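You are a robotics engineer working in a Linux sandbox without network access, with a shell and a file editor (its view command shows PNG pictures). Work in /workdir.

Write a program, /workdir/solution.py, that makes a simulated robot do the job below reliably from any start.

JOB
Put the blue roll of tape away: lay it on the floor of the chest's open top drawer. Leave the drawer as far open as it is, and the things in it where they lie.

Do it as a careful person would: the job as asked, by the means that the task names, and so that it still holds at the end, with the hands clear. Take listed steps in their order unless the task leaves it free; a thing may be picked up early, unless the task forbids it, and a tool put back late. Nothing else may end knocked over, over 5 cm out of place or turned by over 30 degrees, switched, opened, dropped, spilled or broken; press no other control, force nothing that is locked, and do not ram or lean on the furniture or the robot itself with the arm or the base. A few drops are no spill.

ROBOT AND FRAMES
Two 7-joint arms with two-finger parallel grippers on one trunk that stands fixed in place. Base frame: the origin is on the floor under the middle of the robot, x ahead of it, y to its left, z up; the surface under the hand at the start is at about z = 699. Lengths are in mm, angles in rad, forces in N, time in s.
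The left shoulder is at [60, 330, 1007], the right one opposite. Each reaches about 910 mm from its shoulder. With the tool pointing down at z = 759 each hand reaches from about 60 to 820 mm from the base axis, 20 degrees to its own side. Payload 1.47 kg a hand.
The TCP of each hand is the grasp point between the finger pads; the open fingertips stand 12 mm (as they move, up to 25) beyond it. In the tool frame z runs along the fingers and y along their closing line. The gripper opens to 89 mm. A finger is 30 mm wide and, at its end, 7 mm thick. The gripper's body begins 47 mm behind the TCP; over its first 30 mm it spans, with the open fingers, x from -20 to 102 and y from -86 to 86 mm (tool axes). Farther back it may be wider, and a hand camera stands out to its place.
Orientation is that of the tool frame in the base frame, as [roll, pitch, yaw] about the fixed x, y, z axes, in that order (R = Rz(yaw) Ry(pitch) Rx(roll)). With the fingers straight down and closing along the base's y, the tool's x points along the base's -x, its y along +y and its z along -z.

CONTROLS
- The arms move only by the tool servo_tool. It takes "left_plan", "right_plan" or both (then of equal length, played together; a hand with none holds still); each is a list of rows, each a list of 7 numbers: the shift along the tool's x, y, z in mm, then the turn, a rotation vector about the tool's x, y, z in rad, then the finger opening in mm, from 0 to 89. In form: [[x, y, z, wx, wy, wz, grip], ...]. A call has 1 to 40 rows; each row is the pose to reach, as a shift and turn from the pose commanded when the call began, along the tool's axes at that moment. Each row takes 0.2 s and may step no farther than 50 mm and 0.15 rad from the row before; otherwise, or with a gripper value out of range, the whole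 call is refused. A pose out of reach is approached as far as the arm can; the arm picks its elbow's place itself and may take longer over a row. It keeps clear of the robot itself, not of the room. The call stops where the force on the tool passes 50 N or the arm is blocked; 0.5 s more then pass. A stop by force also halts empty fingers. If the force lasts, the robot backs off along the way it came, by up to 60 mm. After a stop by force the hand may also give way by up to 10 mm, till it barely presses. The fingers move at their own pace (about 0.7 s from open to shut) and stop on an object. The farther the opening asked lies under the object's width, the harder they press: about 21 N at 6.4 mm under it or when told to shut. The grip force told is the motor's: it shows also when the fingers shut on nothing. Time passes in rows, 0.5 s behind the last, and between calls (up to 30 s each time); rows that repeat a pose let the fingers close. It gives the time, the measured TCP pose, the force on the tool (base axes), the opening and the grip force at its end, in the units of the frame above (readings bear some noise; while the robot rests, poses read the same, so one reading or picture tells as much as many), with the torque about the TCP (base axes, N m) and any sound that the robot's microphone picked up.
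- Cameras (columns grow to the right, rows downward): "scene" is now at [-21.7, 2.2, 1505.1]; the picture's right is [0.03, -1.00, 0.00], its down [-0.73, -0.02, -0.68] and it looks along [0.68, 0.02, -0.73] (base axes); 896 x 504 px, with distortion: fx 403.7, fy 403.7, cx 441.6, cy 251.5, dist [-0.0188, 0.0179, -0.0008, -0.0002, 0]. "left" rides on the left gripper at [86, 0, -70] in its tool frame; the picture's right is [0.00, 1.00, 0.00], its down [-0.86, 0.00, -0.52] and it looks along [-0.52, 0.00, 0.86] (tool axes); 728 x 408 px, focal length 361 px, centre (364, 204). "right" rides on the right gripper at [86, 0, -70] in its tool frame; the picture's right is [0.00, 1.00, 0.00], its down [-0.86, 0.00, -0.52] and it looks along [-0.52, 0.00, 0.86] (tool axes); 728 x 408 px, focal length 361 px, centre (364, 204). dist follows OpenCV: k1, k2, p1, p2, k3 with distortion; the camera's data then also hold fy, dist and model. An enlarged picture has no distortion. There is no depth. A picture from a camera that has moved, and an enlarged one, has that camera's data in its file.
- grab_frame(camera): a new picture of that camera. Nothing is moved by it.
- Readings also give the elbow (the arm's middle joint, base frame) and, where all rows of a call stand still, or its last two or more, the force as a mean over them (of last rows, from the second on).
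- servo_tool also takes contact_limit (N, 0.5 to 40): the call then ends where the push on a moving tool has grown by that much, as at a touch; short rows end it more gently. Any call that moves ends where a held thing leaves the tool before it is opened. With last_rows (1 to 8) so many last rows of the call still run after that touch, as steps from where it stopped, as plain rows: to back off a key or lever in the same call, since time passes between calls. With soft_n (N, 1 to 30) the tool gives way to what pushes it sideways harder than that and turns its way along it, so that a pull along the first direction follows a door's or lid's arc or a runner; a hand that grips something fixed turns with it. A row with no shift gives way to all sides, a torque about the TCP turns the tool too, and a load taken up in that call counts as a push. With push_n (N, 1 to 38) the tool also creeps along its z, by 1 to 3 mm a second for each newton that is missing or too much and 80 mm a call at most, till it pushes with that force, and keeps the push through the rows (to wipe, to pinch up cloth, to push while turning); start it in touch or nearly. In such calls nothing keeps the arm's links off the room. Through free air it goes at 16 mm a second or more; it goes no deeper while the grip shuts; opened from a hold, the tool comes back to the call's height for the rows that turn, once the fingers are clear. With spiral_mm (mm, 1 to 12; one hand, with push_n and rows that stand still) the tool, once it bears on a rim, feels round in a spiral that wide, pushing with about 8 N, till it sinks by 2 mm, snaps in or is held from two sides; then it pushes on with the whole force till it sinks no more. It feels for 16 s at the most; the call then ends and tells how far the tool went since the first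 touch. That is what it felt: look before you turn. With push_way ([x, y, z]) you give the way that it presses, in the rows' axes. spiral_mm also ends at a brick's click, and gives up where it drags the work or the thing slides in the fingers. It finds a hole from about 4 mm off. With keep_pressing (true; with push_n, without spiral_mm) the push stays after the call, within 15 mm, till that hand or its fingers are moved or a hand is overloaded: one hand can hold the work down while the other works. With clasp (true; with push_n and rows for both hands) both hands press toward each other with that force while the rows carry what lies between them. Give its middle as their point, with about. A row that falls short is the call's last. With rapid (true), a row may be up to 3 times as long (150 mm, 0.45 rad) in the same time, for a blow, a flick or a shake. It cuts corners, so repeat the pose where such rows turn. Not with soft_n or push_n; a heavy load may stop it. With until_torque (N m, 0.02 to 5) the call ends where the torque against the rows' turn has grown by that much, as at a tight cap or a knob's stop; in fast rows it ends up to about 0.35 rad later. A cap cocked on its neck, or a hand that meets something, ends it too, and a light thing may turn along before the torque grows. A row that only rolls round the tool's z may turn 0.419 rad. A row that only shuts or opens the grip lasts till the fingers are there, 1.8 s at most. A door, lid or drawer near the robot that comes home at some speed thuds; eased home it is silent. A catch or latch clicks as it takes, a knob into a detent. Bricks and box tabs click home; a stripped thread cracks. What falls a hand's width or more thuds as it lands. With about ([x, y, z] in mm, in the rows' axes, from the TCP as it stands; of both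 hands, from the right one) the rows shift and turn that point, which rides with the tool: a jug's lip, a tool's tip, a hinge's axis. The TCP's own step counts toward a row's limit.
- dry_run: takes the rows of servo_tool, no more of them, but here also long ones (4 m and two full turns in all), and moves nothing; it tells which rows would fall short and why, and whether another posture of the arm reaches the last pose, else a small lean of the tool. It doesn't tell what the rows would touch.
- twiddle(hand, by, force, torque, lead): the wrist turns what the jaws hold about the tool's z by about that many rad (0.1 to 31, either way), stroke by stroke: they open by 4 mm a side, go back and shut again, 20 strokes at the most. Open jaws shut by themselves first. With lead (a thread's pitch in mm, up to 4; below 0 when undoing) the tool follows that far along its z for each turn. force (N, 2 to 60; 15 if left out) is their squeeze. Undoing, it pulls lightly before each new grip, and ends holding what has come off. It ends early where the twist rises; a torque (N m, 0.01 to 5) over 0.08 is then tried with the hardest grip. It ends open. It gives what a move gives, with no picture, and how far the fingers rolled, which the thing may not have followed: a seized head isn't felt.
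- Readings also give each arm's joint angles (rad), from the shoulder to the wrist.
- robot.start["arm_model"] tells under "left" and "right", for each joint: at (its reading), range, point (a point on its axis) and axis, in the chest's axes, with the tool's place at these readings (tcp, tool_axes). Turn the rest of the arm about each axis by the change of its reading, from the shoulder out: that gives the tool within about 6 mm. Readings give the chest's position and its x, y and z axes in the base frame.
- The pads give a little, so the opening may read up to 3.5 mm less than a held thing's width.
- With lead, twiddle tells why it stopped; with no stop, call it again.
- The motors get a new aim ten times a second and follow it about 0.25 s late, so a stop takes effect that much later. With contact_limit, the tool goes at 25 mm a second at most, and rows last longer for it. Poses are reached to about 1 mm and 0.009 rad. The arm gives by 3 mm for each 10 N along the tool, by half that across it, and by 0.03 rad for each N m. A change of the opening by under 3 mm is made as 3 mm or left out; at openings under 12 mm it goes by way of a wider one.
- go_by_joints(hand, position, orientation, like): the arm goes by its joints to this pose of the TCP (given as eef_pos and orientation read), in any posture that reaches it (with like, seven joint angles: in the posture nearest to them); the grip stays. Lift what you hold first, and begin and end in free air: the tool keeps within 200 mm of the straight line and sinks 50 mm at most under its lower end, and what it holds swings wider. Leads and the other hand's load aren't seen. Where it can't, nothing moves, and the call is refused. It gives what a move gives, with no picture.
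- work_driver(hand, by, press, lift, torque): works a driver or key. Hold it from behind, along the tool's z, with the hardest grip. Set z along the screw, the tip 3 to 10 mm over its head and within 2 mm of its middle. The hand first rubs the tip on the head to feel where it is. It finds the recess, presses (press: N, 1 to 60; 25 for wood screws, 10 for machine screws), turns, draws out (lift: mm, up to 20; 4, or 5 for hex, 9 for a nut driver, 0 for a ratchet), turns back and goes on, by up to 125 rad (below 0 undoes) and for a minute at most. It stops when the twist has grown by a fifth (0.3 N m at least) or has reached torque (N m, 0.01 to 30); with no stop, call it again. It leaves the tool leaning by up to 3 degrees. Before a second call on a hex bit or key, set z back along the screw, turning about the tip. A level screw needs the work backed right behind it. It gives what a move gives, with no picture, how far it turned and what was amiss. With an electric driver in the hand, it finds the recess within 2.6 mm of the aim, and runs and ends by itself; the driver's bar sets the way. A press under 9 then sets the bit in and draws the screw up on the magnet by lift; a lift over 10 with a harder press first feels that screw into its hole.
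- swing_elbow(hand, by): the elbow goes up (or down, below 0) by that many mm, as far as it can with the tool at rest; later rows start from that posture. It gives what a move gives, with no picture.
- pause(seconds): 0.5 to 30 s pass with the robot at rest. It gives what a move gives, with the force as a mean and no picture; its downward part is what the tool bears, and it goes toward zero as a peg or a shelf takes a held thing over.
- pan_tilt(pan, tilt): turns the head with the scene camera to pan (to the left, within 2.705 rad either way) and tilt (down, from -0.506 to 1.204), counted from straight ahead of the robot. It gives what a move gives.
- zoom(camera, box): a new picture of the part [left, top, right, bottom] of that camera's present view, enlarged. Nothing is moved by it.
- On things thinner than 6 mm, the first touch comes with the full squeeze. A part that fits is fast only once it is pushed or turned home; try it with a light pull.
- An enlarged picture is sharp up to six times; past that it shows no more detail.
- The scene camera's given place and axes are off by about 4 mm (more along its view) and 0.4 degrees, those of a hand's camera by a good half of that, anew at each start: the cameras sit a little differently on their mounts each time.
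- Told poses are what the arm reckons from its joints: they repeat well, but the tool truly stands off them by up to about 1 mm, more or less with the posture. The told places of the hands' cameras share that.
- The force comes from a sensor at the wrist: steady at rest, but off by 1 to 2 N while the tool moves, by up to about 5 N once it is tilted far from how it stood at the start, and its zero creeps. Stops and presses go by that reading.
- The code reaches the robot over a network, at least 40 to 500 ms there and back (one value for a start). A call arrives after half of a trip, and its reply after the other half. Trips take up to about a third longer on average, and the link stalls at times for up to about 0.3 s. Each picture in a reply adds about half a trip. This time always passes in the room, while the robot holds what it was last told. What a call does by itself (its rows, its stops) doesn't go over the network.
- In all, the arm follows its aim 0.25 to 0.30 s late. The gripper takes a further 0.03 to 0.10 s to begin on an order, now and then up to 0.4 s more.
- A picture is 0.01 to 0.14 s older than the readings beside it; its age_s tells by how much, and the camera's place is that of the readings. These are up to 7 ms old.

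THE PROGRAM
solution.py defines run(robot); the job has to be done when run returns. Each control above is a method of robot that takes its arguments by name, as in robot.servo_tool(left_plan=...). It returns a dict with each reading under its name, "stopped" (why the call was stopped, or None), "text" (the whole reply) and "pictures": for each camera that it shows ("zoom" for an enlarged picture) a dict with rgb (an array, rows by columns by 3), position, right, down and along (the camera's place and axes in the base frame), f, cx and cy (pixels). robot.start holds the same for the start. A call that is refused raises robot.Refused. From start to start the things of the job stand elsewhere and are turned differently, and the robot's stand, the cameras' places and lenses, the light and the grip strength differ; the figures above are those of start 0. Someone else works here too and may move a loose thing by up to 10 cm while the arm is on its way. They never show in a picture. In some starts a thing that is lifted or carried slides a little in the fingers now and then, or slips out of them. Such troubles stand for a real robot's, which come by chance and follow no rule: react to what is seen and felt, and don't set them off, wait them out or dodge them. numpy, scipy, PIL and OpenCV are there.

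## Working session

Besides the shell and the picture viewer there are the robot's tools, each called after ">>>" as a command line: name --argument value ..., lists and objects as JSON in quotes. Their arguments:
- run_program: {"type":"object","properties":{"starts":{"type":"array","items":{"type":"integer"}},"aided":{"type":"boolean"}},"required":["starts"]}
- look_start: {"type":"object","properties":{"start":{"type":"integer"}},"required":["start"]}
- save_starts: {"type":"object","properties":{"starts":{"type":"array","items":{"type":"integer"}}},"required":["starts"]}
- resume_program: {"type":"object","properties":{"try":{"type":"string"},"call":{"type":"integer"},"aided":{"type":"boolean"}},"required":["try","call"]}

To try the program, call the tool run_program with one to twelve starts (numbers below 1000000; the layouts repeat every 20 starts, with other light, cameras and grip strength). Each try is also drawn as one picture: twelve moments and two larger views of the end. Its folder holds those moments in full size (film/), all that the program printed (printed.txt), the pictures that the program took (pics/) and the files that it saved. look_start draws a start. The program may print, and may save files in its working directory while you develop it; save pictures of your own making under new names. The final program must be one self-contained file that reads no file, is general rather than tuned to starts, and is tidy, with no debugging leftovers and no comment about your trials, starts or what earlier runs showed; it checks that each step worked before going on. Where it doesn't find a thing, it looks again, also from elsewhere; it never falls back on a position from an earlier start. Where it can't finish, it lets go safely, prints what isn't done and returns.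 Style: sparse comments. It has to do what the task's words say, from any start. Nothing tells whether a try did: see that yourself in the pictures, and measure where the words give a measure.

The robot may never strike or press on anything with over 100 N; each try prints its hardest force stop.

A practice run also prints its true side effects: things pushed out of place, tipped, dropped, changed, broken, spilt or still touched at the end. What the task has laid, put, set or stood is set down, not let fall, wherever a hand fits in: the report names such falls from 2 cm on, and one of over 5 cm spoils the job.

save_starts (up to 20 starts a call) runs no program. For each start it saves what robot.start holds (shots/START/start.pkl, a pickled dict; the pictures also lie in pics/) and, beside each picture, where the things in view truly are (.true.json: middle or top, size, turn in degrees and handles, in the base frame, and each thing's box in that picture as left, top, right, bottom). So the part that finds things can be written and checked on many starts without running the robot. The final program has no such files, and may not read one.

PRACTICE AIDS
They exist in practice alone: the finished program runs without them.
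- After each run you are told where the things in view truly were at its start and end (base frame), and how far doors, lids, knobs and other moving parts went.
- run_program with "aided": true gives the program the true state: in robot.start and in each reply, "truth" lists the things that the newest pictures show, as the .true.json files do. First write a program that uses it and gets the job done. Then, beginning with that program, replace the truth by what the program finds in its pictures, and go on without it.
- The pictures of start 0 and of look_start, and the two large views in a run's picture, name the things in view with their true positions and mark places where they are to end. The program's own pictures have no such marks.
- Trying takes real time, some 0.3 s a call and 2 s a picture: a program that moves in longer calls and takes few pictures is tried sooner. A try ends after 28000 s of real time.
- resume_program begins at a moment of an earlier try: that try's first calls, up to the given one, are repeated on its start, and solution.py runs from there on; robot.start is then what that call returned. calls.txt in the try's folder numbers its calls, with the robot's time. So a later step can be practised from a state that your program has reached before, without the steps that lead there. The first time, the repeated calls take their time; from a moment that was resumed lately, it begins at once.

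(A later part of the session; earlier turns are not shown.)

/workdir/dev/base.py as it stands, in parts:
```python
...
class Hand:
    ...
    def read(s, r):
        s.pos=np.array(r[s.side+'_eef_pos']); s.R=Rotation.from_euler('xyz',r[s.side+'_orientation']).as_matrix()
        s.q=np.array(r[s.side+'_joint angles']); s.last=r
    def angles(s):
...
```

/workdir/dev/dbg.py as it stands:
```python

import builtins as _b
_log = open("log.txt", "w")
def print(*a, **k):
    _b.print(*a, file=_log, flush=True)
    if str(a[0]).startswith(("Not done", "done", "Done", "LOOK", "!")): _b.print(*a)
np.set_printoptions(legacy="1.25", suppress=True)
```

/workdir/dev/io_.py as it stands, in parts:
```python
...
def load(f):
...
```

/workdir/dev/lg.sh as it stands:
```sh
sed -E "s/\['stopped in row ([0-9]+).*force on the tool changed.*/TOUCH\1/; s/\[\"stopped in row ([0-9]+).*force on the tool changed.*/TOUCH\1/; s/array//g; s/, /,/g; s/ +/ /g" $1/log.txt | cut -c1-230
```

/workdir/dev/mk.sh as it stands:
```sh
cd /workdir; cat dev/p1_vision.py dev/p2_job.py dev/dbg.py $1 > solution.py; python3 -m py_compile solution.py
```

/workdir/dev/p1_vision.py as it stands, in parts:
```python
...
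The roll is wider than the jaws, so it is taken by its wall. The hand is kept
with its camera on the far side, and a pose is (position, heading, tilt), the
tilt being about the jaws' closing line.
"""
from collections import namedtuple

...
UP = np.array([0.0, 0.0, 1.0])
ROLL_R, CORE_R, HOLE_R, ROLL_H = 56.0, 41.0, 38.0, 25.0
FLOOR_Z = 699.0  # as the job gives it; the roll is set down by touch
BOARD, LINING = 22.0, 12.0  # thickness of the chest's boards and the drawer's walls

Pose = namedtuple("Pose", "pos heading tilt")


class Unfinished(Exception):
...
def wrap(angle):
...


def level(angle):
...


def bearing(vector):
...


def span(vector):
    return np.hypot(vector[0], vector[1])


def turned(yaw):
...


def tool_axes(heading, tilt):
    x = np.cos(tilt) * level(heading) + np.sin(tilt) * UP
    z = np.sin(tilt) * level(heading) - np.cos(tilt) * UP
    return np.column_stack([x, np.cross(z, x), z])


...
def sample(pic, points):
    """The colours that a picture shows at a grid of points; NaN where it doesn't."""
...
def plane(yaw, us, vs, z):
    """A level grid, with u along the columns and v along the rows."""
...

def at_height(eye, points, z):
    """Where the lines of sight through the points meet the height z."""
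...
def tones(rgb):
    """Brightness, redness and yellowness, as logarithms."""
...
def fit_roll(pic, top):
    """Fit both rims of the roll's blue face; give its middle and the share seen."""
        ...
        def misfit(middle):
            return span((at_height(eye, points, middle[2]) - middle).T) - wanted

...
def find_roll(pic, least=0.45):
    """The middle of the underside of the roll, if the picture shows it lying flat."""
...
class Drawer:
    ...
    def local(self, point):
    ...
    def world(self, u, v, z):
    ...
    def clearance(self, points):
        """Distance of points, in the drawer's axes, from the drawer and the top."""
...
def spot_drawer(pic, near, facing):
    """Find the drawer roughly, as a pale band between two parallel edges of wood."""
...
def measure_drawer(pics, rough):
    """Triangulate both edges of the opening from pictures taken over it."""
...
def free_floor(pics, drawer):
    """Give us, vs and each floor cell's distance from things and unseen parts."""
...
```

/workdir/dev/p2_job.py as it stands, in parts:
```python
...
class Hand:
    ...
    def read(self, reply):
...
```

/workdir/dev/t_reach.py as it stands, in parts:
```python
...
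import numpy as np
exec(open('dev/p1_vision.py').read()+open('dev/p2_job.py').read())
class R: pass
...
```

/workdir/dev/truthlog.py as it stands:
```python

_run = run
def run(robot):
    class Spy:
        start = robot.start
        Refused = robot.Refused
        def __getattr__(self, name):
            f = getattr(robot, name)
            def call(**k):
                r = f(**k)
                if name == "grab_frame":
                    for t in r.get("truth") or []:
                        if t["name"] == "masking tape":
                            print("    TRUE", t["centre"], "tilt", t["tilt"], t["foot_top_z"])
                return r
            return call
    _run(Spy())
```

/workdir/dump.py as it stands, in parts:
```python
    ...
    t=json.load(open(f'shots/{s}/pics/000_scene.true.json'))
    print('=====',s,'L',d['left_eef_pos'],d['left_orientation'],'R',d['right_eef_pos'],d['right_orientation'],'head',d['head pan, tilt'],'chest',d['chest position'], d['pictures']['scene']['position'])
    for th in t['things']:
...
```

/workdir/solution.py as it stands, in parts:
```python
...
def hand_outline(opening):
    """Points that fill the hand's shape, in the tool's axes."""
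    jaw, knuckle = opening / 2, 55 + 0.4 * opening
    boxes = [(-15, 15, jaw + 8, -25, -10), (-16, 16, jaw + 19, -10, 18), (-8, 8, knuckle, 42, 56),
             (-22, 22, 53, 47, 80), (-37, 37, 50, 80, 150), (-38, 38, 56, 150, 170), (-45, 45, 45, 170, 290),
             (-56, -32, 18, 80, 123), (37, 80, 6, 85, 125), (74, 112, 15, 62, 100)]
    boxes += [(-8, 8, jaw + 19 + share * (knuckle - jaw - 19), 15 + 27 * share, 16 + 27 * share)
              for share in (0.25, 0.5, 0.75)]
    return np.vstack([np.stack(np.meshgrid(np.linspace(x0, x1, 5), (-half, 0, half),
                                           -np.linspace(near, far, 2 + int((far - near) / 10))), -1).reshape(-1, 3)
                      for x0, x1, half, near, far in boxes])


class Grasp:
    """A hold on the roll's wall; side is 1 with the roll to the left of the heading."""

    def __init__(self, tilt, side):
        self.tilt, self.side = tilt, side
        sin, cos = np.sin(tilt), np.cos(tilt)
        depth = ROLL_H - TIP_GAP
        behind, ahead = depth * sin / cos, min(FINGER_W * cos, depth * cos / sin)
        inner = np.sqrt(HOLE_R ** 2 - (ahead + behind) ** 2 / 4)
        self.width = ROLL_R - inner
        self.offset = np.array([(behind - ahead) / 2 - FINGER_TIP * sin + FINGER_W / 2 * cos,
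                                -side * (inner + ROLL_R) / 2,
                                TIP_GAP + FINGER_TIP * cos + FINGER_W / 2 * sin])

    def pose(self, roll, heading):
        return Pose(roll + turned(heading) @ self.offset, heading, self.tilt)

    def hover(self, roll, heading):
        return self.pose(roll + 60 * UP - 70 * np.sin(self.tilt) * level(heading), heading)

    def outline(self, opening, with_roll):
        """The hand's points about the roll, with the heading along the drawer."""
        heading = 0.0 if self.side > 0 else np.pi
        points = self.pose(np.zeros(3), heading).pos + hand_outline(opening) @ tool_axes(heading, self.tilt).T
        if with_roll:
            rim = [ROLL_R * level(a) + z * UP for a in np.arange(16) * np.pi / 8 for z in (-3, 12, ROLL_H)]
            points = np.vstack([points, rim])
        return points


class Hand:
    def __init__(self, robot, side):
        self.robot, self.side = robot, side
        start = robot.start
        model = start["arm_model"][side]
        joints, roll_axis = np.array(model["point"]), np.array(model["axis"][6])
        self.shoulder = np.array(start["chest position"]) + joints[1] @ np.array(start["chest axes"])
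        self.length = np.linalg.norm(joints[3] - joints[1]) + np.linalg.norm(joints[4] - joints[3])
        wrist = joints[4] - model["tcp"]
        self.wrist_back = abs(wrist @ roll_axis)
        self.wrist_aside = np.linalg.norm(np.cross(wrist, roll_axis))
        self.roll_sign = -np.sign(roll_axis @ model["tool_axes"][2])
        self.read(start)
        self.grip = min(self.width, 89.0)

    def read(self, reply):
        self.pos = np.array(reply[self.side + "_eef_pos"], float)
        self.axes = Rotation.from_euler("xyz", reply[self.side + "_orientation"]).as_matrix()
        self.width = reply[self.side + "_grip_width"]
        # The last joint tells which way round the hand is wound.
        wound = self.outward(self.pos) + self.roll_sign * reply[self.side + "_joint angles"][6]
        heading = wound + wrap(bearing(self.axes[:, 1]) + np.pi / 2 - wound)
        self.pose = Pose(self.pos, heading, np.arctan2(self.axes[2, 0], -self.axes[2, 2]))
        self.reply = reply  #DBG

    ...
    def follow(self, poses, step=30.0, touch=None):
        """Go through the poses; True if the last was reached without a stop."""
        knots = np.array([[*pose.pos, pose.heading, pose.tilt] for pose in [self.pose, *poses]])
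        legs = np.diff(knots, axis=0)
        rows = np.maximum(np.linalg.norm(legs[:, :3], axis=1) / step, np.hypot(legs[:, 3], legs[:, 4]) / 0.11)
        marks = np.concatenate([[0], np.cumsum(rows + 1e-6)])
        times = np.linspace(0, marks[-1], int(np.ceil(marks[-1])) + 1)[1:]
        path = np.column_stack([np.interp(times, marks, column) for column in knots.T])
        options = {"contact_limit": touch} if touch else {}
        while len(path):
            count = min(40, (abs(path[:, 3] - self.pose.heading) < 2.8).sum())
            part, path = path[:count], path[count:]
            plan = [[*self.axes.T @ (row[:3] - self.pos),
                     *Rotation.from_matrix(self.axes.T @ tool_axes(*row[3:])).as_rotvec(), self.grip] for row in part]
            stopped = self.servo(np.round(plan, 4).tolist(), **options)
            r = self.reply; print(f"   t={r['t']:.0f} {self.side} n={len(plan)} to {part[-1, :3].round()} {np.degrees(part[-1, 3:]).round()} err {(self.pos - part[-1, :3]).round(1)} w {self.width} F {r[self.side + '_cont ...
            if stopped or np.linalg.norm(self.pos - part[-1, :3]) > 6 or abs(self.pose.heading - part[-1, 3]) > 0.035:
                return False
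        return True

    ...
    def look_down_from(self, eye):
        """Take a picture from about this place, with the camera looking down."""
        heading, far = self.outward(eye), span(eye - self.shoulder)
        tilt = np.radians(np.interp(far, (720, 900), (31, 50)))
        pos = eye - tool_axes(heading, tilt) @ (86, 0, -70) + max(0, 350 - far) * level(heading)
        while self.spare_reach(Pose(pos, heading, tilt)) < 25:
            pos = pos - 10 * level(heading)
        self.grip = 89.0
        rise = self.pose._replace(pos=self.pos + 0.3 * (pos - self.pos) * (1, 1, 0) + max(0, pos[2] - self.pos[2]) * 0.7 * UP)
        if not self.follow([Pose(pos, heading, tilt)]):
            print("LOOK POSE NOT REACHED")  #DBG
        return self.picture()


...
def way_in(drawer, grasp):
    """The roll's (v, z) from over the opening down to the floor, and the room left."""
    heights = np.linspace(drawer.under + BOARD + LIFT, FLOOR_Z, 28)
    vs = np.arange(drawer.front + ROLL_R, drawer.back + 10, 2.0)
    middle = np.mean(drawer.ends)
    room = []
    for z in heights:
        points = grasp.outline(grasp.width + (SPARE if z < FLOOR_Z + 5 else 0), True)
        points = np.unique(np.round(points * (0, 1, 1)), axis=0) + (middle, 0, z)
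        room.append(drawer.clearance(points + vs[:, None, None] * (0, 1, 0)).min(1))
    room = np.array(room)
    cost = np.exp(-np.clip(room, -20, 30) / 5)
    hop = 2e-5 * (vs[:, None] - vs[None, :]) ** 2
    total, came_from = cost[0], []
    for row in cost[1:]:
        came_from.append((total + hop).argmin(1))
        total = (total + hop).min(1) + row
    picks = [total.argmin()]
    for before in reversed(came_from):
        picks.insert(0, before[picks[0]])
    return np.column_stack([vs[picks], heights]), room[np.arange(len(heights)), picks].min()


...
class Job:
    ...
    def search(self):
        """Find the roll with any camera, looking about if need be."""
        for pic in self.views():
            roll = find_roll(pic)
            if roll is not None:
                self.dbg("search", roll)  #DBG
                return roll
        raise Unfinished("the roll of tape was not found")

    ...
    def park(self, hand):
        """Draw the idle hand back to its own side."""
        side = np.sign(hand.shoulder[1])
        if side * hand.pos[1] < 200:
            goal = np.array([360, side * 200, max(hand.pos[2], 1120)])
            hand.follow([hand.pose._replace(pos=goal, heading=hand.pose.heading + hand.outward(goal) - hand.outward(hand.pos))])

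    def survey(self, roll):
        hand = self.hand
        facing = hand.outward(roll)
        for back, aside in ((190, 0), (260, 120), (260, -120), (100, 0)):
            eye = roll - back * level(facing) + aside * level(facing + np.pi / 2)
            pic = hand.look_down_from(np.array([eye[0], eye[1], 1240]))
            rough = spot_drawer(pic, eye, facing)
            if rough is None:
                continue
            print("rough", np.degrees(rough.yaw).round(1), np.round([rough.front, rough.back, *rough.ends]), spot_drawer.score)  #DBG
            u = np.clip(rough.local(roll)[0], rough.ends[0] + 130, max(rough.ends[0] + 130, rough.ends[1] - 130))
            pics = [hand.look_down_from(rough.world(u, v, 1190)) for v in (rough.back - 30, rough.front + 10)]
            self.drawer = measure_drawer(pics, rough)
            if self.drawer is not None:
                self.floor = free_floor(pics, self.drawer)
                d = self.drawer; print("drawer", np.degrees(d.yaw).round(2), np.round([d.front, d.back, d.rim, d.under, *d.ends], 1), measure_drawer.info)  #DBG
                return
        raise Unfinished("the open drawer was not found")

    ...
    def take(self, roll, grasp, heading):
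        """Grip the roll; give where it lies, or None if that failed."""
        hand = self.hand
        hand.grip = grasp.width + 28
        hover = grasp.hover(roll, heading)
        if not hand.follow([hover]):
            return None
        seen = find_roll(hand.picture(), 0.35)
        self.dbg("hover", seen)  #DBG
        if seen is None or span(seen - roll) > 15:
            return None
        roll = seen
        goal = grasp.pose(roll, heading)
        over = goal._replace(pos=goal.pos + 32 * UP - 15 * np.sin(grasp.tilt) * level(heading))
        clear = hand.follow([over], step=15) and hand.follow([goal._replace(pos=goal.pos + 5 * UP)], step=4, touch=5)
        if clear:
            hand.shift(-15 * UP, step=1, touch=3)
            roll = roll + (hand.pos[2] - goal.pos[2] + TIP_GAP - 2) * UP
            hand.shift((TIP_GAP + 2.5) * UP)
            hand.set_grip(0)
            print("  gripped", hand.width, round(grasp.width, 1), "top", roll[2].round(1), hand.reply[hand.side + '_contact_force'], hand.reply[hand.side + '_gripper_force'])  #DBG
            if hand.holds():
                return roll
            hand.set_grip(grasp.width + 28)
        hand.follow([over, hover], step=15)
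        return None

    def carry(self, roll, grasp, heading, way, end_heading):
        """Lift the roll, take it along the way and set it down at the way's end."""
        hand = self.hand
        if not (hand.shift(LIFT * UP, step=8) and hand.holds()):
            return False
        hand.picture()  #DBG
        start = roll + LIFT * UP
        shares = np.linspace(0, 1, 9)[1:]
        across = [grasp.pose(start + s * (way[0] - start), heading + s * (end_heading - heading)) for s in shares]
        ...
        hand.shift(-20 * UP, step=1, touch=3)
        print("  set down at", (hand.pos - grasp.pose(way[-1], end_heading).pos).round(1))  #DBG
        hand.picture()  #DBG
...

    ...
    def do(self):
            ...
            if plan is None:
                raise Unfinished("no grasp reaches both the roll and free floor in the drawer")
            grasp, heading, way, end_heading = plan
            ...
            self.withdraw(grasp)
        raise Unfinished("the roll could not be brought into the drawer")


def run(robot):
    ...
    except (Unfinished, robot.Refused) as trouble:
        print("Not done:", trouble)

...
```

View /tmp/m.png

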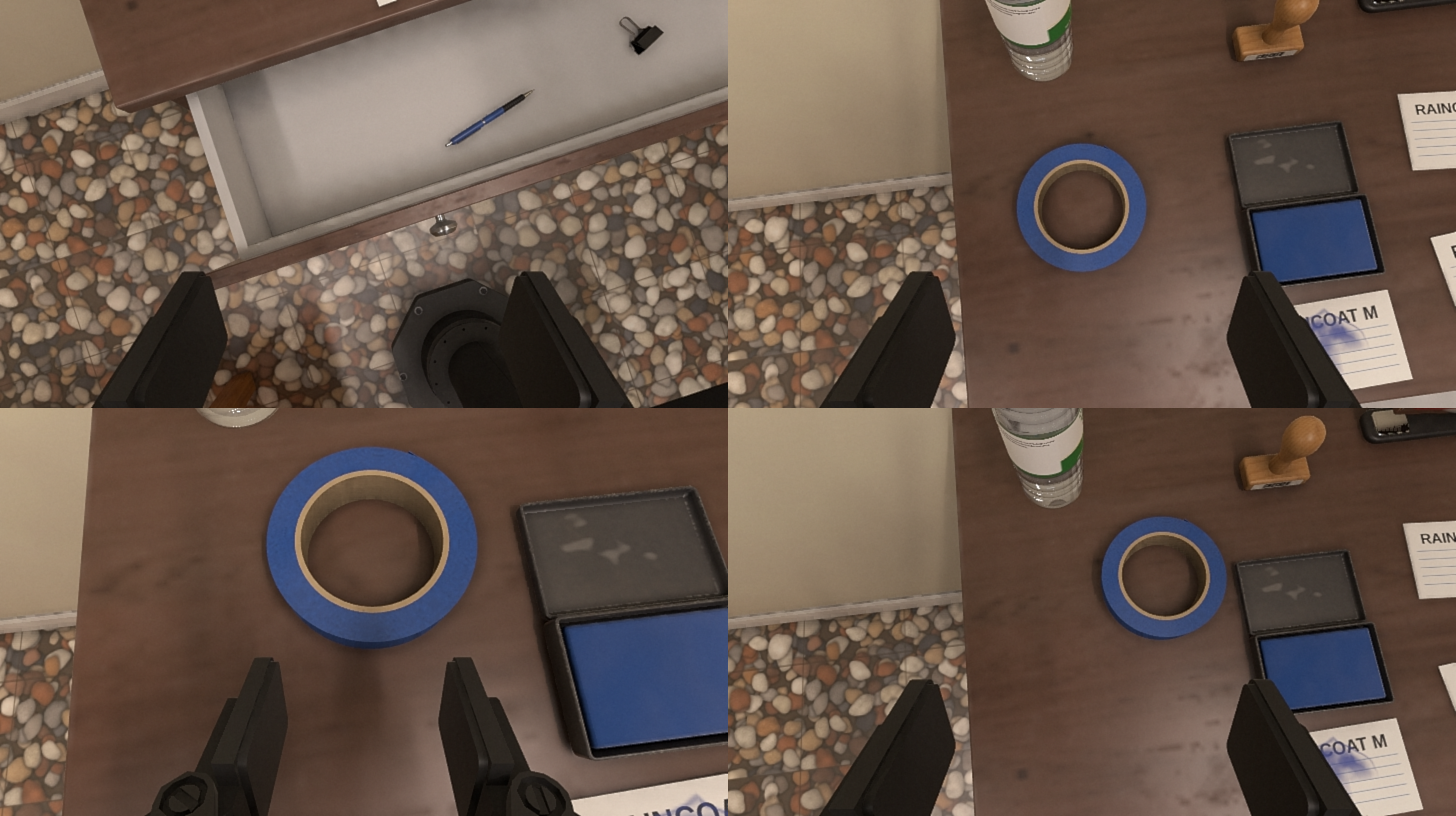

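```bash
cd /workdir && cat dev/io_.py dev/mont.py; cat > dev/t_top.py <<'E'
import sys,glob,json
sys.path.insert(0,'dev')
import numpy as np
from io_ import load
exec(open('dev/p1_vision.py').read())
def things(pic, roll):
    eye=pic["position"]
    ticks = np.arange(-240, 241, 2.0)
    grid = plane(0, roll[0] + ticks, roll[1] + ticks, roll[2])
    rgb=sample(pic, grid)
    shades = np.array(tones(rgb))
    x, y, z = np.moveaxis((grid - eye) @ np.column_stack([pic["right"], pic["down"], pic["along"]]), -1, 0)
    fingers = (y > 0.14 * z) & (abs(x) > 0.33 * z)
    own = np.any([span((at_height(eye, grid, roll[2] + h) - roll).T).T < ROLL_R + 8 for h in (0, ROLL_H)], axis=0)
    shown = ndimage.binary_erosion(np.isfinite(shades[0]), iterations=4) & ~fingers & ~own
    shades = np.nan_to_num(shades)
    near = shown & (span((grid - roll).T).T < 110)
    light, red, yellow = shades - np.median(shades[:, near], axis=1)[:, None, None]
    sharp = ndimage.gaussian_gradient_magnitude(light, 1.0)
    odd = ((ndimage.gaussian_filter(red,1) < -0.12) & (light < 0.2))
    m = shown & ((sharp > 0.055) | odd)
    lab,n=ndimage.label(m)
    m &= (np.bincount(lab.ravel())>30)[lab]
    return rgb, shown, m, sharp, odd
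tiles=[]
for d in sorted(glob.glob('runs/00[67]_start*'))[::int(sys.argv[1])]+['runs/007_start33']:
    fs=sorted(glob.glob(d+'/pics/*.png'))
    got=None
    for f in fs[3:]:
        p=load(f)
        if abs(p['position'][2]-1200)<4:
            r=find_roll(p)
            if r is not None and r[2]>800: got=p,r
            if got and '33' not in d: break
    if not got: continue
    rgb,shown,m,sharp,odd=things(*got)
    im=np.clip(np.nan_to_num(rgb)*1.4,0,255); im[~shown]*=0.5; im[m]=im[m]*0.4+(0,150,0); im[m&odd]+=(100,0,0)
    tiles.append(np.clip(im,0,255).astype(np.uint8)[::-1])
while len(tiles)%6: tiles.append(tiles[0]*0)
cv2.imwrite('/tmp/m.png',np.vstack([np.hstack(tiles[i:i+6]) for i in range(0,len(tiles),6)])[...,::-1])
E
python3 dev/t_top.py 1
```

```text
import json, numpy as np
from PIL import Image
def load(f):
    p=json.load(open(f[:-4]+'.json'))
    for k in ('position','right','down','along','dist'):
        if k in p: p[k]=np.array(p[k],float)
    p['rgb']=np.array(Image.open(f).convert('RGB'))
    return p
def ray(p,x,y):
    return p['along']+p['right']*(x-p['cx'])/p['f']+p['down']*(y-p['cy'])/p['f']
import sys
from PIL import Image
out,cols,scale=sys.argv[1],int(sys.argv[2]),float(sys.argv[3])
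ims=[Image.open(f).convert('RGB') for f in sys.argv[4:]]
ims=[i.resize((int(i.width*scale),int(i.height*scale)),Image.LANCZOS) for i in ims]
w=max(i.width for i in ims);h=max(i.height for i in ims)
m=Image.new('RGB',(w*cols,h*((len(ims)+cols-1)//cols)))
for k,i in enumerate(ims): m.paste(i,(w*(k%cols),h*(k//cols)))
m.save(out)
```

View /tmp/m.png

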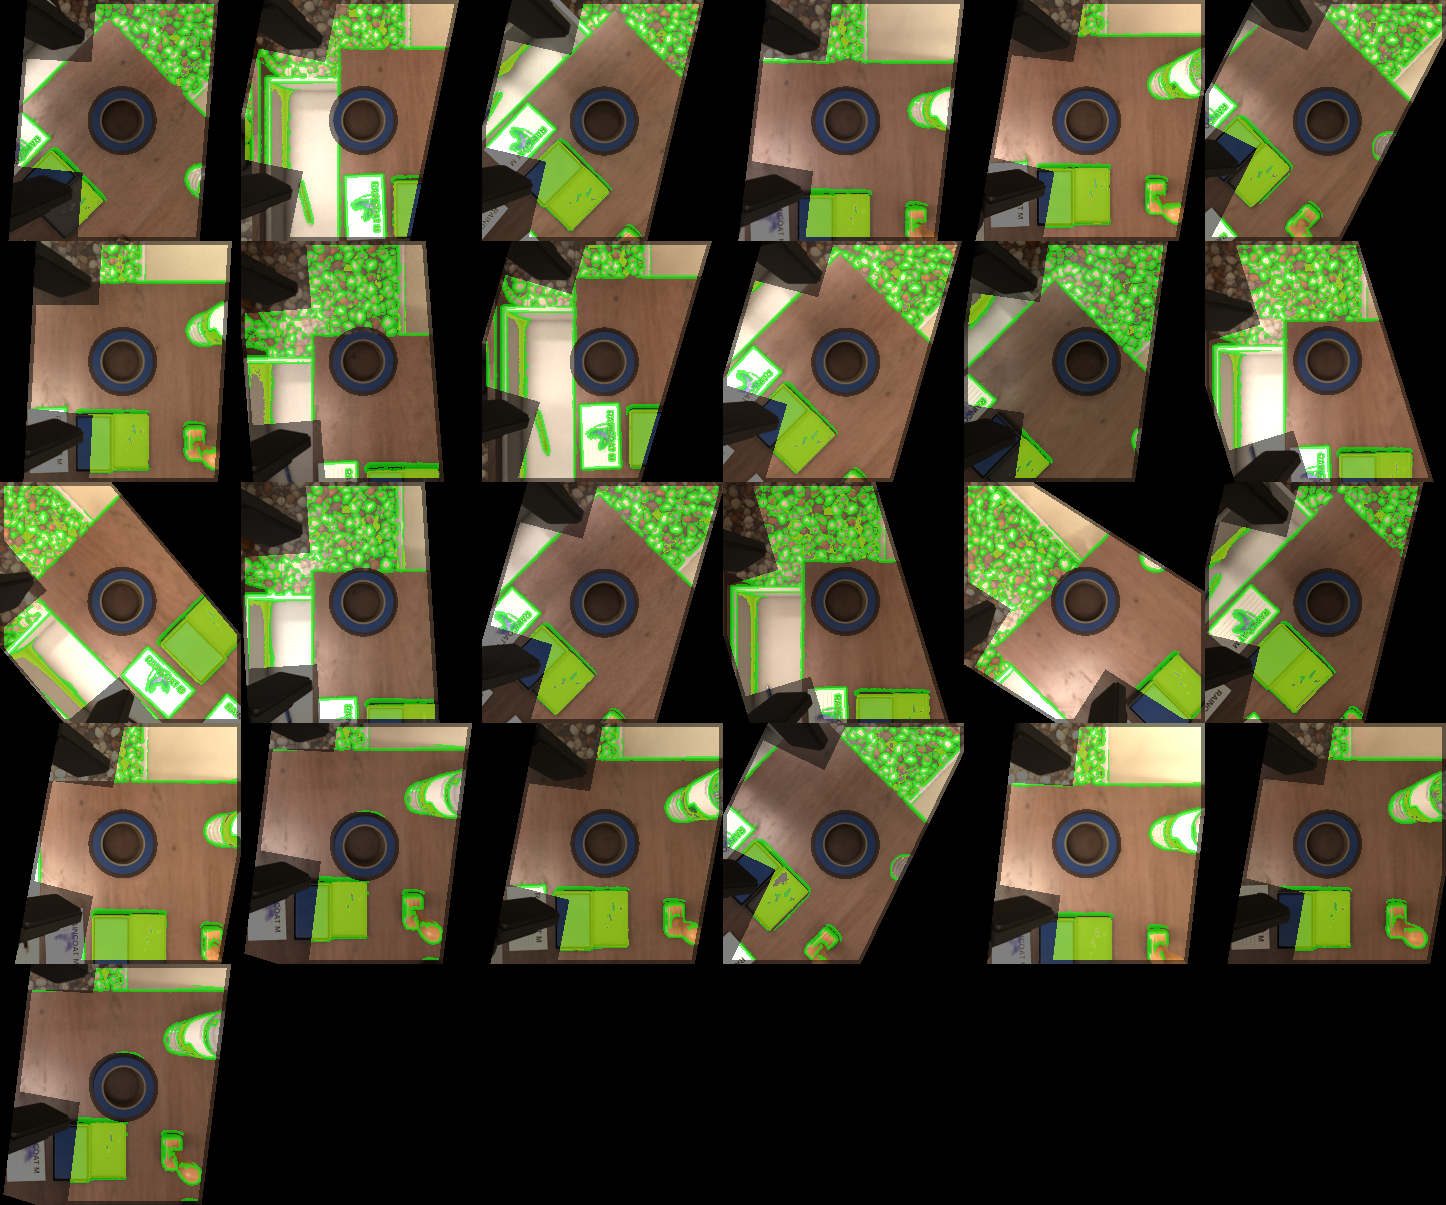

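```bash
cd /workdir && cp dev/p2_job.py dev/p2_job_v1.py && cp dev/p1_vision.py dev/p1_vision_v1.py && python3 - <<'E'
s=open('dev/p1_vision.py').read()
s+='''

def free_top(pic, roll, drawer):
    """A function that gives points' level distance from the other things on the top."""
    eye = pic["position"]
    ticks = np.arange(-260, 261, 2.0)
    grid = plane(0, roll[0] + ticks, roll[1] + ticks, roll[2])
    shades = np.array(tones(sample(pic, grid)))
    u, v, _ = drawer.local(grid).transpose(2, 0, 1)
    x, y, z = ((grid - eye) @ pic[axis] for axis in ("right", "down", "along"))
    fingers = (y > 0.14 * z) & (abs(x) > 0.33 * z)
    apart = np.minimum(span(grid - roll), span(at_height(eye, grid, roll[2] + ROLL_H) - roll))
    shown = (ndimage.binary_erosion(np.isfinite(shades[0]), iterations=4) & ~fingers & (apart > ROLL_R + 10)
             & (v > drawer.back + 8) & (u > drawer.ends[0] - 45) & (u < drawer.ends[1] + 45))
    things = np.zeros_like(shown)
    if (shown & (apart < 110)).any():
        wood = np.median(shades[:, shown & (apart < 110)], axis=1)
        light, red, _ = np.nan_to_num(shades - wood[:, None, None])
        grey = (ndimage.gaussian_filter(red, 1) < -0.12) & (light < 0.2)
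        blobs, _ = ndimage.label(shown & (grey | (ndimage.gaussian_gradient_magnitude(light, 1) > 0.055)))
        things = (blobs > 0) & (np.bincount(blobs.ravel()) > 45)[blobs]
    things[0, 0] = True
    free = 2.0 * ndimage.distance_transform_edt(~things)
    return lambda points: ndimage.map_coordinates(free, (points - grid[0, 0]).T[1::-1] / 2.0, order=1, mode="nearest")
'''
s=s.replace("    return np.hypot(vector[0], vector[1])","    return np.hypot(vector[..., 0], vector[..., 1])")
s=s.replace("span((at_height(eye, points, middle[2]) - middle).T)","span(at_height(eye, points, middle[2]) - middle)")
s=s.replace('Pose = namedtuple("Pose", "pos heading tilt")','Pose = namedtuple("Pose", "pos heading tilt")\nPlan = namedtuple("Plan", "cost grasp heading way end_heading")')
open('dev/p1_vision.py','w').write(s)
E
cat > dev/p2_job.py <<'E'


# ---------------------------------------------------------------- the hand

FINGER_W, FINGER_TIP = 30.0, 25.0
TIP_GAP = 2.0  # between the fingertips and what the roll lies on
LIFT = 32.0
FEEL = 22.0  # the last stretch down, which is made by touch
WIDE, SPARE = 28.0, 16.0  # extra opening to take the roll, and to let it go


def hand_outline(opening):
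    """Points that fill the hand's shape, in the tool's axes."""
    jaw, knuckle = opening / 2, 55 + 0.4 * opening
    boxes = [(-15, 15, jaw + 8, -25, -10), (-16, 16, jaw + 19, -10, 18), (-8, 8, knuckle, 42, 56),
             (-22, 22, 53, 47, 80), (-37, 37, 50, 80, 150), (-38, 38, 56, 150, 170), (-45, 45, 45, 170, 290),
             (-56, -32, 18, 80, 123), (37, 80, 6, 85, 125), (74, 112, 15, 62, 100)]
    boxes += [(-8, 8, jaw + 19 + share * (knuckle - jaw - 19), 15 + 27 * share, 16 + 27 * share)
              for share in (0.25, 0.5, 0.75)]
    points = []
    for x0, x1, half, near, far in boxes:
        zs = -np.linspace(near, far, 2 + int((far - near) / 10))
        points.append(np.stack(np.meshgrid(np.linspace(x0, x1, 5), (-half, 0, half), zs), -1).reshape(-1, 3))
    return np.vstack(points)


class Grasp:
    """A hold on the roll's wall; side is 1 with the roll to the left of the heading."""

    def __init__(self, tilt, side):
        self.tilt, self.side = tilt, side
        sin, cos = np.sin(tilt), np.cos(tilt)
        depth = ROLL_H - TIP_GAP
        behind, ahead = depth * sin / cos, min(FINGER_W * cos, depth * cos / sin)
        inner = np.sqrt(HOLE_R ** 2 - (ahead + behind) ** 2 / 4)
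        self.width = ROLL_R - inner
        self.offset = np.array([(behind - ahead) / 2 - FINGER_TIP * sin + FINGER_W / 2 * cos,
                                -side * (inner + ROLL_R) / 2,
                                TIP_GAP + FINGER_TIP * cos + FINGER_W / 2 * sin])

    def pose(self, roll, heading):
        return Pose(roll + turned(heading) @ self.offset, heading, self.tilt)

    def roll(self, pose):
        return pose.pos - turned(pose.heading) @ self.offset

    def hover(self, roll, heading):
        return self.pose(roll + 60 * UP - 70 * np.sin(self.tilt) * level(heading), heading)

    def outline(self, heading, extra):
        """The points of the hand, opened by so much more, relative to the roll."""
        return turned(heading) @ self.offset + hand_outline(self.width + extra) @ tool_axes(heading, self.tilt).T

    def loaded(self, extra):
        """The points of hand and roll, headed along the drawer with the roll inward."""
        rim = [ROLL_R * level(a) + z * UP for a in np.arange(16) * np.pi / 8 for z in (-3, 12, ROLL_H)]
        return np.vstack([self.outline(0.0 if self.side > 0 else np.pi, extra), rim])


class Hand:
    def __init__(self, robot, side):
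        self.robot, self.side = robot, side
        start = robot.start
        model = start["arm_model"][side]
        joints, roll_axis = np.array(model["point"]), np.array(model["axis"][6])
        self.shoulder = np.array(start["chest position"]) + joints[1] @ np.array(start["chest axes"])
        self.length = np.linalg.norm(joints[3] - joints[1]) + np.linalg.norm(joints[4] - joints[3])
        wrist = joints[4] - model["tcp"]
        self.wrist_back = abs(wrist @ roll_axis)
        self.wrist_aside = np.linalg.norm(np.cross(wrist, roll_axis))
        self.roll_sign = -np.sign(roll_axis @ model["tool_axes"][2])
        self.read(start)
        self.grip = min(self.width, 89.0)

    def read(self, reply):
        self.pos = np.array(reply[self.side + "_eef_pos"], float)
        self.axes = Rotation.from_euler("xyz", reply[self.side + "_orientation"]).as_matrix()
        self.width = reply[self.side + "_grip_width"]
        # The last joint tells which way round the hand is wound.
        wound = self.outward(self.pos) + self.roll_sign * reply[self.side + "_joint angles"][6]
        heading = wound + wrap(bearing(self.axes[:, 1]) + np.pi / 2 - wound)
        self.pose = Pose(self.pos, heading, np.arctan2(self.axes[2, 0], -self.axes[2, 2]))
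        self.reply = reply  #DBG

    def outward(self, point):
        return bearing(point - self.shoulder)

    def unwound(self, heading, point):
        return self.outward(point) + wrap(heading - self.outward(point))

    def spare_reach(self, pose):
        z = tool_axes(pose.heading, pose.tilt)[:, 2]
        wrist = pose.pos - self.wrist_back * z - self.shoulder
        return self.length - np.hypot(wrist @ z, np.linalg.norm(np.cross(wrist, z)) - self.wrist_aside)

    def servo(self, rows, **options):
        reply = self.robot.servo_tool(**{self.side + "_plan": np.round(rows, 4).tolist()}, **options)
        self.read(reply)
        return reply["stopped"]

    def follow(self, poses, step=30.0, **options):
        """Go through the poses, step mm a row; True if the last was reached without a stop."""
        knots = np.array([[*pose.pos, pose.heading, pose.tilt] for pose in [self.pose, *poses]])
        legs = np.diff(knots, axis=0)
        rows = np.maximum(np.linalg.norm(legs[:, :3], axis=1) / step, np.hypot(legs[:, 3], legs[:, 4]) / 0.11)
        marks = np.concatenate([[0], np.cumsum(rows + 1e-6)])
        times = np.linspace(0, marks[-1], int(np.ceil(marks[-1])) + 1)[1:]
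        path = np.column_stack([np.interp(times, marks, column) for column in knots.T])
        while len(path):
            count = min(40, (abs(path[:, 3] - self.pose.heading) < 2.8).sum())
            part, path = path[:count], path[count:]
            shifts = (part[:, :3] - self.pos) @ self.axes
            turns = Rotation.from_matrix([self.axes.T @ tool_axes(*row[3:]) for row in part]).as_rotvec()
            stopped = self.servo(np.column_stack([shifts, turns, np.full(count, self.grip)]), **options)
            r = self.reply; print(f"   t={r['t']:.0f} {self.side} n={count} to {part[-1, :3].round()} {np.degrees(part[-1, 3:]).round()} err {(self.pos - part[-1, :3]).round(1)} w {self.width} F {r[self.side + '_contact_force']} q {np.round(r[self.side + '_joint angles'], 1).tolist()} el {r[self.side + "_elbow"][2]:.0f} spare {self.spare_reach(self.pose):.0f}", [l[:150] for l in r["text"].split("\n") if not l.startswith(("t:", "left", "right", "chest", "head"))] or "")  #DBG
            if stopped or np.linalg.norm(self.pos - part[-1, :3]) > 6 or abs(self.pose.heading - part[-1, 3]) > 0.035:
                return False
        return True

    def shift(self, by, step=30.0, **options):
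        return self.follow([self.pose._replace(pos=self.pos + by)], step, **options)

    def touch_down(self, most):
        """Go down slowly; True if something was touched on the way."""
        return not self.shift(-most * UP, 1.0, contact_limit=3)

    def set_grip(self, opening):
        self.grip = float(np.clip(opening, 0, 89))
        self.servo([[0, 0, 0, 0, 0, 0, self.grip]] * 3)

    def holds(self):
        return self.grip == 0 and self.width > 12

    def picture(self):
        return self.robot.grab_frame(camera=self.side)["pictures"][self.side]

    def look_down_from(self, eye):
        """Take a picture from about this place, with the camera looking down."""
        heading, far = self.outward(eye), span(eye - self.shoulder)
        tilt = np.radians(np.interp(far, (720, 900), (31, 50)))
        pos = eye - tool_axes(heading, tilt) @ (86, 0, -70) + max(0, 350 - far) * level(heading)
        for _ in range(40):
            if self.spare_reach(Pose(pos, heading, tilt)) > 25:
                break
            pos = pos - 10 * level(heading)
        self.grip = 89.0
        self.follow([Pose(pos, heading, tilt)])
        if np.linalg.norm(self.pos - pos) > 6: print("LOOK POSE NOT REACHED")  #DBG
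        return self.picture()


# ---------------------------------------------------------------- planning

def way_in(drawer, grasp):
    """The roll's (v, z) from over the opening down to the floor, and the room left."""
    heights = np.linspace(drawer.under + BOARD + LIFT, FLOOR_Z, 28)
    vs = np.arange(drawer.front + ROLL_R, drawer.back + 10, 2.0)
    shut, loose = (np.unique(np.round(grasp.loaded(extra) * (0, 1, 1)), axis=0) for extra in (0, SPARE))
    places = np.column_stack([np.full_like(vs, np.mean(drawer.ends)), vs, np.zeros_like(vs)])[:, None]
    room = np.array([drawer.clearance(places + z * UP + (loose if z < FLOOR_Z + 5 else shut)).min(1) for z in heights])
    cost = np.exp(-np.clip(room, -20, 30) / 5)
    hop = 2e-5 * (vs[:, None] - vs[None, :]) ** 2
    total, came_from = cost[0], []
    for row in cost[1:]:
        came_from.append((total + hop).argmin(1))
        total = (total + hop).min(1) + row
    picks = [total.argmin()]
    for before in reversed(came_from):
        picks.insert(0, before[picks[0]])
    return np.column_stack([vs[picks], heights]), room[np.arange(len(heights)), picks].min()


def choose_spot(hand, drawer, floor, grasp, v, near_u):
    """Cost, u and heading of the place where the roll and the hand have most room."""
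    us, vs, free = floor
    points = grasp.loaded(SPARE)
    low = points[points[:, 2] < drawer.rim - FLOOR_Z + 15, 0]
    room = np.min([free[abs(vs - v).argmin()] - ROLL_R, free[abs(vs - v + ROLL_R).argmin()] - 30,
                   us + low.min() - drawer.ends[0], drawer.ends[1] - us - low.max()], axis=0)
    spots = []
    for k in np.nonzero(room > 6)[0][::2]:
        spot = drawer.world(us[k], v, FLOOR_Z)
        heading = hand.unwound(drawer.yaw + (0 if grasp.side > 0 else np.pi), spot)
        twist = abs(heading - hand.outward(spot))
        reach = min(hand.spare_reach(grasp.pose(spot + z * UP, heading)) for z in (0, 220))
        if reach > 12 and twist < 2.1:
            cost = max(0, 35 - room[k]) + 0.02 * abs(us[k] - near_u) + 10 * twist + 0.3 * max(0, 60 - reach)
            spots.append((cost, us[k], heading))
    return min(spots, default=None)


def choose_heading(hand, grasp, roll, free, missed):
    """Cost and heading of the best way to come at the roll, clear of its neighbours."""
    headings = []
    for swing in range(-30, 31, 5):
        heading = hand.outward(roll) + np.radians(swing)
        goal = grasp.pose(roll, heading)
        reach = min(map(hand.spare_reach, (goal, grasp.pose(roll + LIFT * UP, heading), grasp.hover(roll, heading))))
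        if reach < 6:
            continue
        points = grasp.outline(heading, WIDE)
        gaps = free(roll + points)
        crowding = (6 * max(0, 10 - gaps[points[:, 2] < 30].min())
                    + 3 * max(0, 20 - gaps[points @ level(heading) > -30].min()))
        misses = sum(span(goal.pos - place) < 20 for place in missed)
        headings.append((0.2 * abs(swing) + 8 * max(0, 14 - reach) + crowding + 50 * misses, heading))
    return min(headings, default=None)


def choose_stage(hand, drawer, roll, free):
    """A free place nearer on the top, from which the roll can be taken more upright."""
    u, v, z = drawer.local(roll)
    places = np.array([drawer.world(a, b, z)
                       for a in np.clip(u + np.arange(-60, 61, 10), drawer.ends[0] + 20, drawer.ends[1] - 20)
                       for b in np.arange(drawer.back + ROLL_R + 15, v - 35, 10)])
    if not len(places):
        return None
    return places[np.argmin(span(places - hand.shoulder) + 5 * np.maximum(0, ROLL_R + 25 - free(places)))]


# ---------------------------------------------------------------- the job

class Job:
    def __init__(self, robot):
        self.robot = robot
        self.hands = [Hand(robot, "left"), Hand(robot, "right")]
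        self.hand = self.drawer = self.floor = None
        self.missed = []

    def dbg(self, what, roll):  #DBG
        print(what, None if roll is None else (roll.round(1), self.drawer and self.drawer.local(roll).round(), round(find_roll.share, 2)))  #DBG

    def search(self):
        """Find the roll with any camera, looking about if need be."""
        for pic in self.views():
            roll = find_roll(pic)
            if roll is not None:
                self.dbg("search", roll)  #DBG
                return roll
        raise Unfinished("the roll of tape was not found lying flat")

    def views(self):
        if self.hand is None:
            yield from self.robot.start["pictures"].values()
        for hand in self.hands:
            hand.shift(max(0, 1150 - hand.pos[2]) * UP)
            hand.follow([Pose(hand.pos, hand.outward(hand.pos), np.radians(60))])
            yield hand.picture()
        for pan in (0.0, 0.8, -0.8):
            self.robot.pan_tilt(pan=pan, tilt=0.75)
            yield self.robot.grab_frame(camera="scene")["pictures"]["scene"]

    def park(self, hand):
        """Draw the idle hand back to its own side."""
        side = np.sign(hand.shoulder[1])
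        if side * hand.pos[1] < 200:
            goal = np.array([360, side * 200, max(hand.pos[2], 1120)])
            swing = hand.outward(goal) - hand.outward(hand.pos)
            hand.follow([Pose(goal, hand.pose.heading + swing, hand.pose.tilt)])

    def survey(self, roll):
        """Measure the drawer's opening near the roll and map its free floor."""
        hand = self.hand
        facing = hand.outward(roll)
        for back, aside in ((190, 0), (260, 120), (260, -120), (100, 0)):
            eye = roll * (1, 1, 0) + turned(facing) @ (-back, aside, 1240)
            rough = spot_drawer(hand.look_down_from(eye), eye, facing)
            if rough is None:
                continue
            print("rough", np.degrees(rough.yaw).round(1), np.round([rough.front, rough.back, *rough.ends]), spot_drawer.score)  #DBG
            u = max(min(rough.local(roll)[0], rough.ends[1] - 130), rough.ends[0] + 130)
            pics = [hand.look_down_from(rough.world(u, v, 1190)) for v in (rough.back - 30, rough.front + 10)]
            drawer = measure_drawer(pics, rough)
            if drawer is not None:
                self.drawer, self.floor = drawer, free_floor(pics, drawer)
                d = self.drawer; print("drawer", np.degrees(d.yaw).round(2), np.round([d.front, d.back, d.rim, d.under, *d.ends], 1), measure_drawer.info)  #DBG
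                return
        raise Unfinished("the open drawer was not found")

    def locate(self, last):
        """Look for the roll from above, then farther afield; give it with the picture."""
        hand, drawer = self.hand, self.drawer
        for _ in range(2):
            u = drawer.local(last)[0]
            eyes = (last * (1, 1, 0) + 1210 * UP - 40 * level(hand.outward(last)),
                    drawer.world(u, drawer.front + 10, 1190), drawer.world(u, drawer.front - 130, 1130))
            for eye in eyes:
                pic = hand.look_down_from(eye)
                roll = find_roll(pic)
                self.dbg("locate", roll)  #DBG
                if roll is not None:
                    return roll, pic
            last = self.search()
        raise Unfinished("the roll of tape was not seen from close by")

    def plan(self, roll, free):
        """The best grasp for taking the roll into the drawer, else nearer on the top."""
        hand, drawer = self.hand, self.drawer
        stage = choose_stage(hand, drawer, roll, free)
        plans = []
        for side, degrees in product((1, -1), range(15, 61, 5)):
            grasp = Grasp(np.radians(degrees), side)
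            approach = choose_heading(hand, grasp, roll, free, self.missed)
            if approach is None:
                continue
            cost, heading = approach[0] + 0.5 * degrees, approach[1]
            if stage is not None and degrees >= 35:
                plans.append(Plan(cost + 70, grasp, heading, [stage + LIFT * UP, stage], heading))
            if degrees <= 35:
                way, room = way_in(drawer, grasp)
                spot = choose_spot(hand, drawer, self.floor, grasp, way[-1, 0], drawer.local(roll)[0])
                print("  plan", side, degrees, np.degrees(heading - hand.outward(roll)).round(), round(cost), "room", room.round(1), spot and np.round(spot, 1))  #DBG
                if room > 6 and spot:
                    way = [drawer.world(spot[1], v, z) for v, z in way]
                    plans.append(Plan(cost + spot[0], grasp, heading, way, spot[2]))
        p = min(plans, key=lambda plan: plan.cost, default=None); print("  chose", p and (round(p.cost), p.grasp.side, np.degrees(p.grasp.tilt).round(), np.degrees(p.heading - hand.outward(roll)).round(), "stage" if len(p.way) == 2 else "direct"), "far", span(roll - hand.shoulder).round())  #DBG
        return min(plans, key=lambda plan: plan.cost, default=None)

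    def pull_nearer(self, roll):
        """Set the shut fingertips on a roll that is too far to grip, and draw it in."""
        hand = self.hand
        heading, tilt = hand.outward(roll), np.radians(65)
        out = level(heading)
        tip = tool_axes(heading, tilt) @ (-FINGER_W / 2, 0, FINGER_TIP)
        poses = [Pose(roll + ROLL_H * UP - short * out - tip, heading, tilt) for short in np.arange(24, ROLL_R - 2)]
        goal = next((pose for pose in poses if hand.spare_reach(pose) > 2), None)
        if goal is None:
            raise Unfinished("the roll of tape lies out of reach")
        print("  pull, short by", span(goal.pos + tip - roll).round(1))  #DBG
        hand.grip = 0.0
        if hand.follow([goal._replace(pos=goal.pos + 70 * UP - 60 * out), goal._replace(pos=goal.pos + 15 * UP)], 20):
            if hand.touch_down(30):
                hand.picture()  #DBG
                hand.shift(-75 * out, 4.0, push_n=6, push_way=(-UP @ hand.axes).round(3).tolist())
                hand.picture()  #DBG
        hand.shift(60 * UP, 10.0)

    def take(self, roll, grasp, heading):
        """Grip the roll's wall; True if it sits in the fingers as planned."""
        hand = self.hand
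        hand.grip = grasp.width + WIDE
        hover = grasp.hover(roll, heading)
        if not hand.follow([hover]):
            return False
        seen = find_roll(hand.picture(), 0.35)
        self.dbg("hover", seen)  #DBG
        if seen is None or span(seen - roll) > 8:
            return False
        goal = grasp.pose(seen, heading)
        over = goal._replace(pos=goal.pos + 36 * UP - 15 * np.sin(grasp.tilt) * level(heading))
        low = goal._replace(pos=goal.pos + 5 * UP)
        if hand.follow([over], 15.0) and hand.follow([low], 4.0, contact_limit=5):
            hand.touch_down(18)
            hand.shift((TIP_GAP + 2.5) * UP)
            hand.set_grip(0)
            face = grasp.roll(hand.pose) + ROLL_H * UP
            found, share = fit_roll(hand.picture(), face)
            print("  gripped", hand.width, round(grasp.width, 1), "top", grasp.roll(hand.pose)[2].round(1), "off", ((found - face) @ turned(heading)).round(1), "share", round(share, 2), hand.reply[hand.side + '_contact_force'], hand.reply[hand.side + '_gripper_force'])  #DBG
            if hand.holds() and share > 0.25 and span(found - face) < 8:
                return True
            hand.set_grip(grasp.width + WIDE)
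        hand.follow([over, hover], 15.0)
        return False

    def carry(self, plan):
        """Take the held roll to just over the way's end; if it is blocked, bring it back."""
        hand, (_, grasp, _, way, end_heading) = self.hand, plan
        start, heading = grasp.roll(hand.pose) + LIFT * UP, hand.pose.heading
        lift = [grasp.pose(start, heading)]
        across = [grasp.pose(start + share * (way[0] - start), heading + share ** 2 * (end_heading - heading))
                  for share in np.linspace(0, 1, 13)[1:]]
        down = [grasp.pose(point, end_heading) for point in way if point[2] > way[-1][2] + FEEL]
        down.append(grasp.pose(way[-1] + FEEL * UP, end_heading))
        if (hand.follow(lift, 8.0) and hand.holds() and hand.follow(across, 18.0) and hand.holds()
                and hand.follow(down, 5.0, contact_limit=5) and hand.holds()):
            return True
        if hand.holds():
            route = lift + across + down
            passed = np.argmin([np.linalg.norm(pose.pos - hand.pos) for pose in route])
            hand.follow(route[:max(passed, 1)][::-1], 10.0)
        return False

    def let_go(self):
        """Lower what is held till it bears, open the fingers and come up clear."""
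        hand, drawer = self.hand, self.drawer
        if hand.holds():
            hand.touch_down(hand.pos[2] - FLOOR_Z)
        if hand.holds():
            print("  set down at", hand.pos.round(1))  #DBG
            hand.picture()  #DBG
            hand.shift(1.0 * UP)
            hand.set_grip(hand.width + SPARE)
        u, _, z = drawer.local(hand.pos)
        if z < drawer.under:
            hand.shift(32 * UP, 5.0, contact_limit=8)
            hand.grip = 14.0
            middle = drawer.world(u, (drawer.front + drawer.back) / 2 + 10, z + 50)
            hand.follow([hand.pose._replace(pos=middle)], 5.0, contact_limit=8)
        hand.shift(max(0, drawer.under + BOARD + 100 - hand.pos[2]) * UP, 15.0)

    def do(self):
        roll = self.search()
        self.hand, idle = sorted(self.hands, key=lambda hand: span(roll - hand.shoulder))
        self.park(idle)
        self.survey(roll)
        for _ in range(12):
            roll, pic = self.locate(roll)
            if roll[2] < self.drawer.rim:
                print("done")
                return
            plan = self.plan(roll, free_top(pic, roll, self.drawer))
            if (plan is None or plan.cost > 150) and span(roll - self.hand.shoulder) > 850:
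                self.pull_nearer(roll)
            elif plan is None:
                raise Unfinished("no grasp reaches both the roll and free floor in the drawer")
            elif self.take(roll, plan.grasp, plan.heading):
                ok = self.carry(plan)
                print("carry", ok)  #DBG
                roll = plan.grasp.roll(self.hand.pose)
                self.let_go()
            else:
                self.missed.append(plan.grasp.pose(roll, plan.heading).pos)
        raise Unfinished("the roll could not be brought into the drawer")


def run(robot):
    job = Job(robot)
    try:
        job.do()
    except (Unfinished, robot.Refused) as trouble:
        print("Not done:", trouble)
E
sed -i 's/^from collections import namedtuple/from collections import namedtuple\nfrom itertools import product/' dev/p1_vision.py
sh dev/mk.sh dev/truthlog.py
cat > dev/v.sh <<'E'
for d in "$@"; do echo "=== $d"; sh dev/lg.sh $d | grep -v -E "^ t=.*spare -?[0-9]+ $" | grep -v "^ plan" | grep -v -E "^rough|^drawer|^search" | sed -E 's/ q \[[^]]*\] el [0-9]+//' | uniq | cut -c1-170; done
E
```

```text
(no output)
```

>>> run_program --starts '[33,1,9]' --aided true

```text
start 33: the program ran to its end; ended at 100 s after 48 calls; force stops 0; side effects: none; picture: runs/008_start33/film.png
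truly, at the start (base frame, mm): masking tape middle [919.0, 230.0, 872.0], turned 61.0 degrees; top chest drawer inside top [754.0, -200.0, 699.0], turned -90.0 degrees; ink-blotted card middle [772.0, 30.0, 861.0], turned -88.0 degrees; pen middle [621.0, -36.0, 704.0], turned -76.0 degrees; index card middle [820.0, -150.0, 861.0], turned -85.0 degrees
truly, at the end (base frame, mm): masking tape middle [692.0, 171.0, 712.0], turned -22.0 degrees; top chest drawer inside top [754.0, -200.0, 699.0], turned -90.0 degrees; ink-blotted card middle [772.0, 30.0, 861.0], turned -88.0 degrees; ink pad middle [900.0, 30.0, 868.0], turned -90.0 degrees; pen middle [796.0, 122.0, 704.0], turned -87.0 degrees
truly, parts that move: top chest drawer slides from 0 (shut) to 373 (open) mm: 200 at the start, 200 to 200 on the way, 200 at the end
done

start 1: the program ran to its end; ended at 69 s after 34 calls; force stops 0; side effects: none; picture: runs/008_start1/film.png
truly, at the start (base frame, mm): masking tape middle [766.0, 203.0, 872.0], turned -88.0 degrees; top chest drawer inside top [754.0, -200.0, 699.0], turned -90.0 degrees
truly, at the end (base frame, mm): masking tape middle [693.0, 185.0, 712.0], turned 13.0 degrees; top chest drawer inside top [754.0, -200.0, 699.0], turned -90.0 degrees; ink-blotted card middle [772.0, 30.0, 861.0], turned -88.0 degrees; ink pad middle [900.0, 30.0, 868.0], turned -90.0 degrees; pen middle [796.0, 122.0, 704.0], turned -87.0 degrees
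truly, parts that move: top chest drawer slides from 0 (shut) to 373 (open) mm: 200 at the start, 200 to 200 on the way, 200 at the end
done

start 9: the program ran to its end; ended at 60 s after 32 calls; force stops 0; side effects: none; picture: runs/008_start9/film.png
truly, at the start (base frame, mm): masking tape middle [445.0, 920.0, 872.0], turned 21.0 degrees; top chest drawer inside top [675.0, 462.0, 699.0], turned -45.0 degrees; ink-blotted card middle [525.0, 638.0, 861.0], turned -43.0 degrees
truly, at the end (base frame, mm): masking tape middle [346.0, 706.0, 712.0], turned 101.0 degrees; top chest drawer inside top [675.0, 462.0, 699.0], turned -45.0 degrees; ink-blotted card middle [525.0, 638.0, 861.0], turned -43.0 degrees; ink pad middle [615.0, 728.0, 868.0], turned -45.0 degrees; pen middle [477.0, 719.0, 704.0], turned -42.0 degrees
truly, parts that move: top chest drawer slides from 0 (shut) to 373 (open) mm: 200 at the start, 200 to 200 on the way, 200 at the end
done
```

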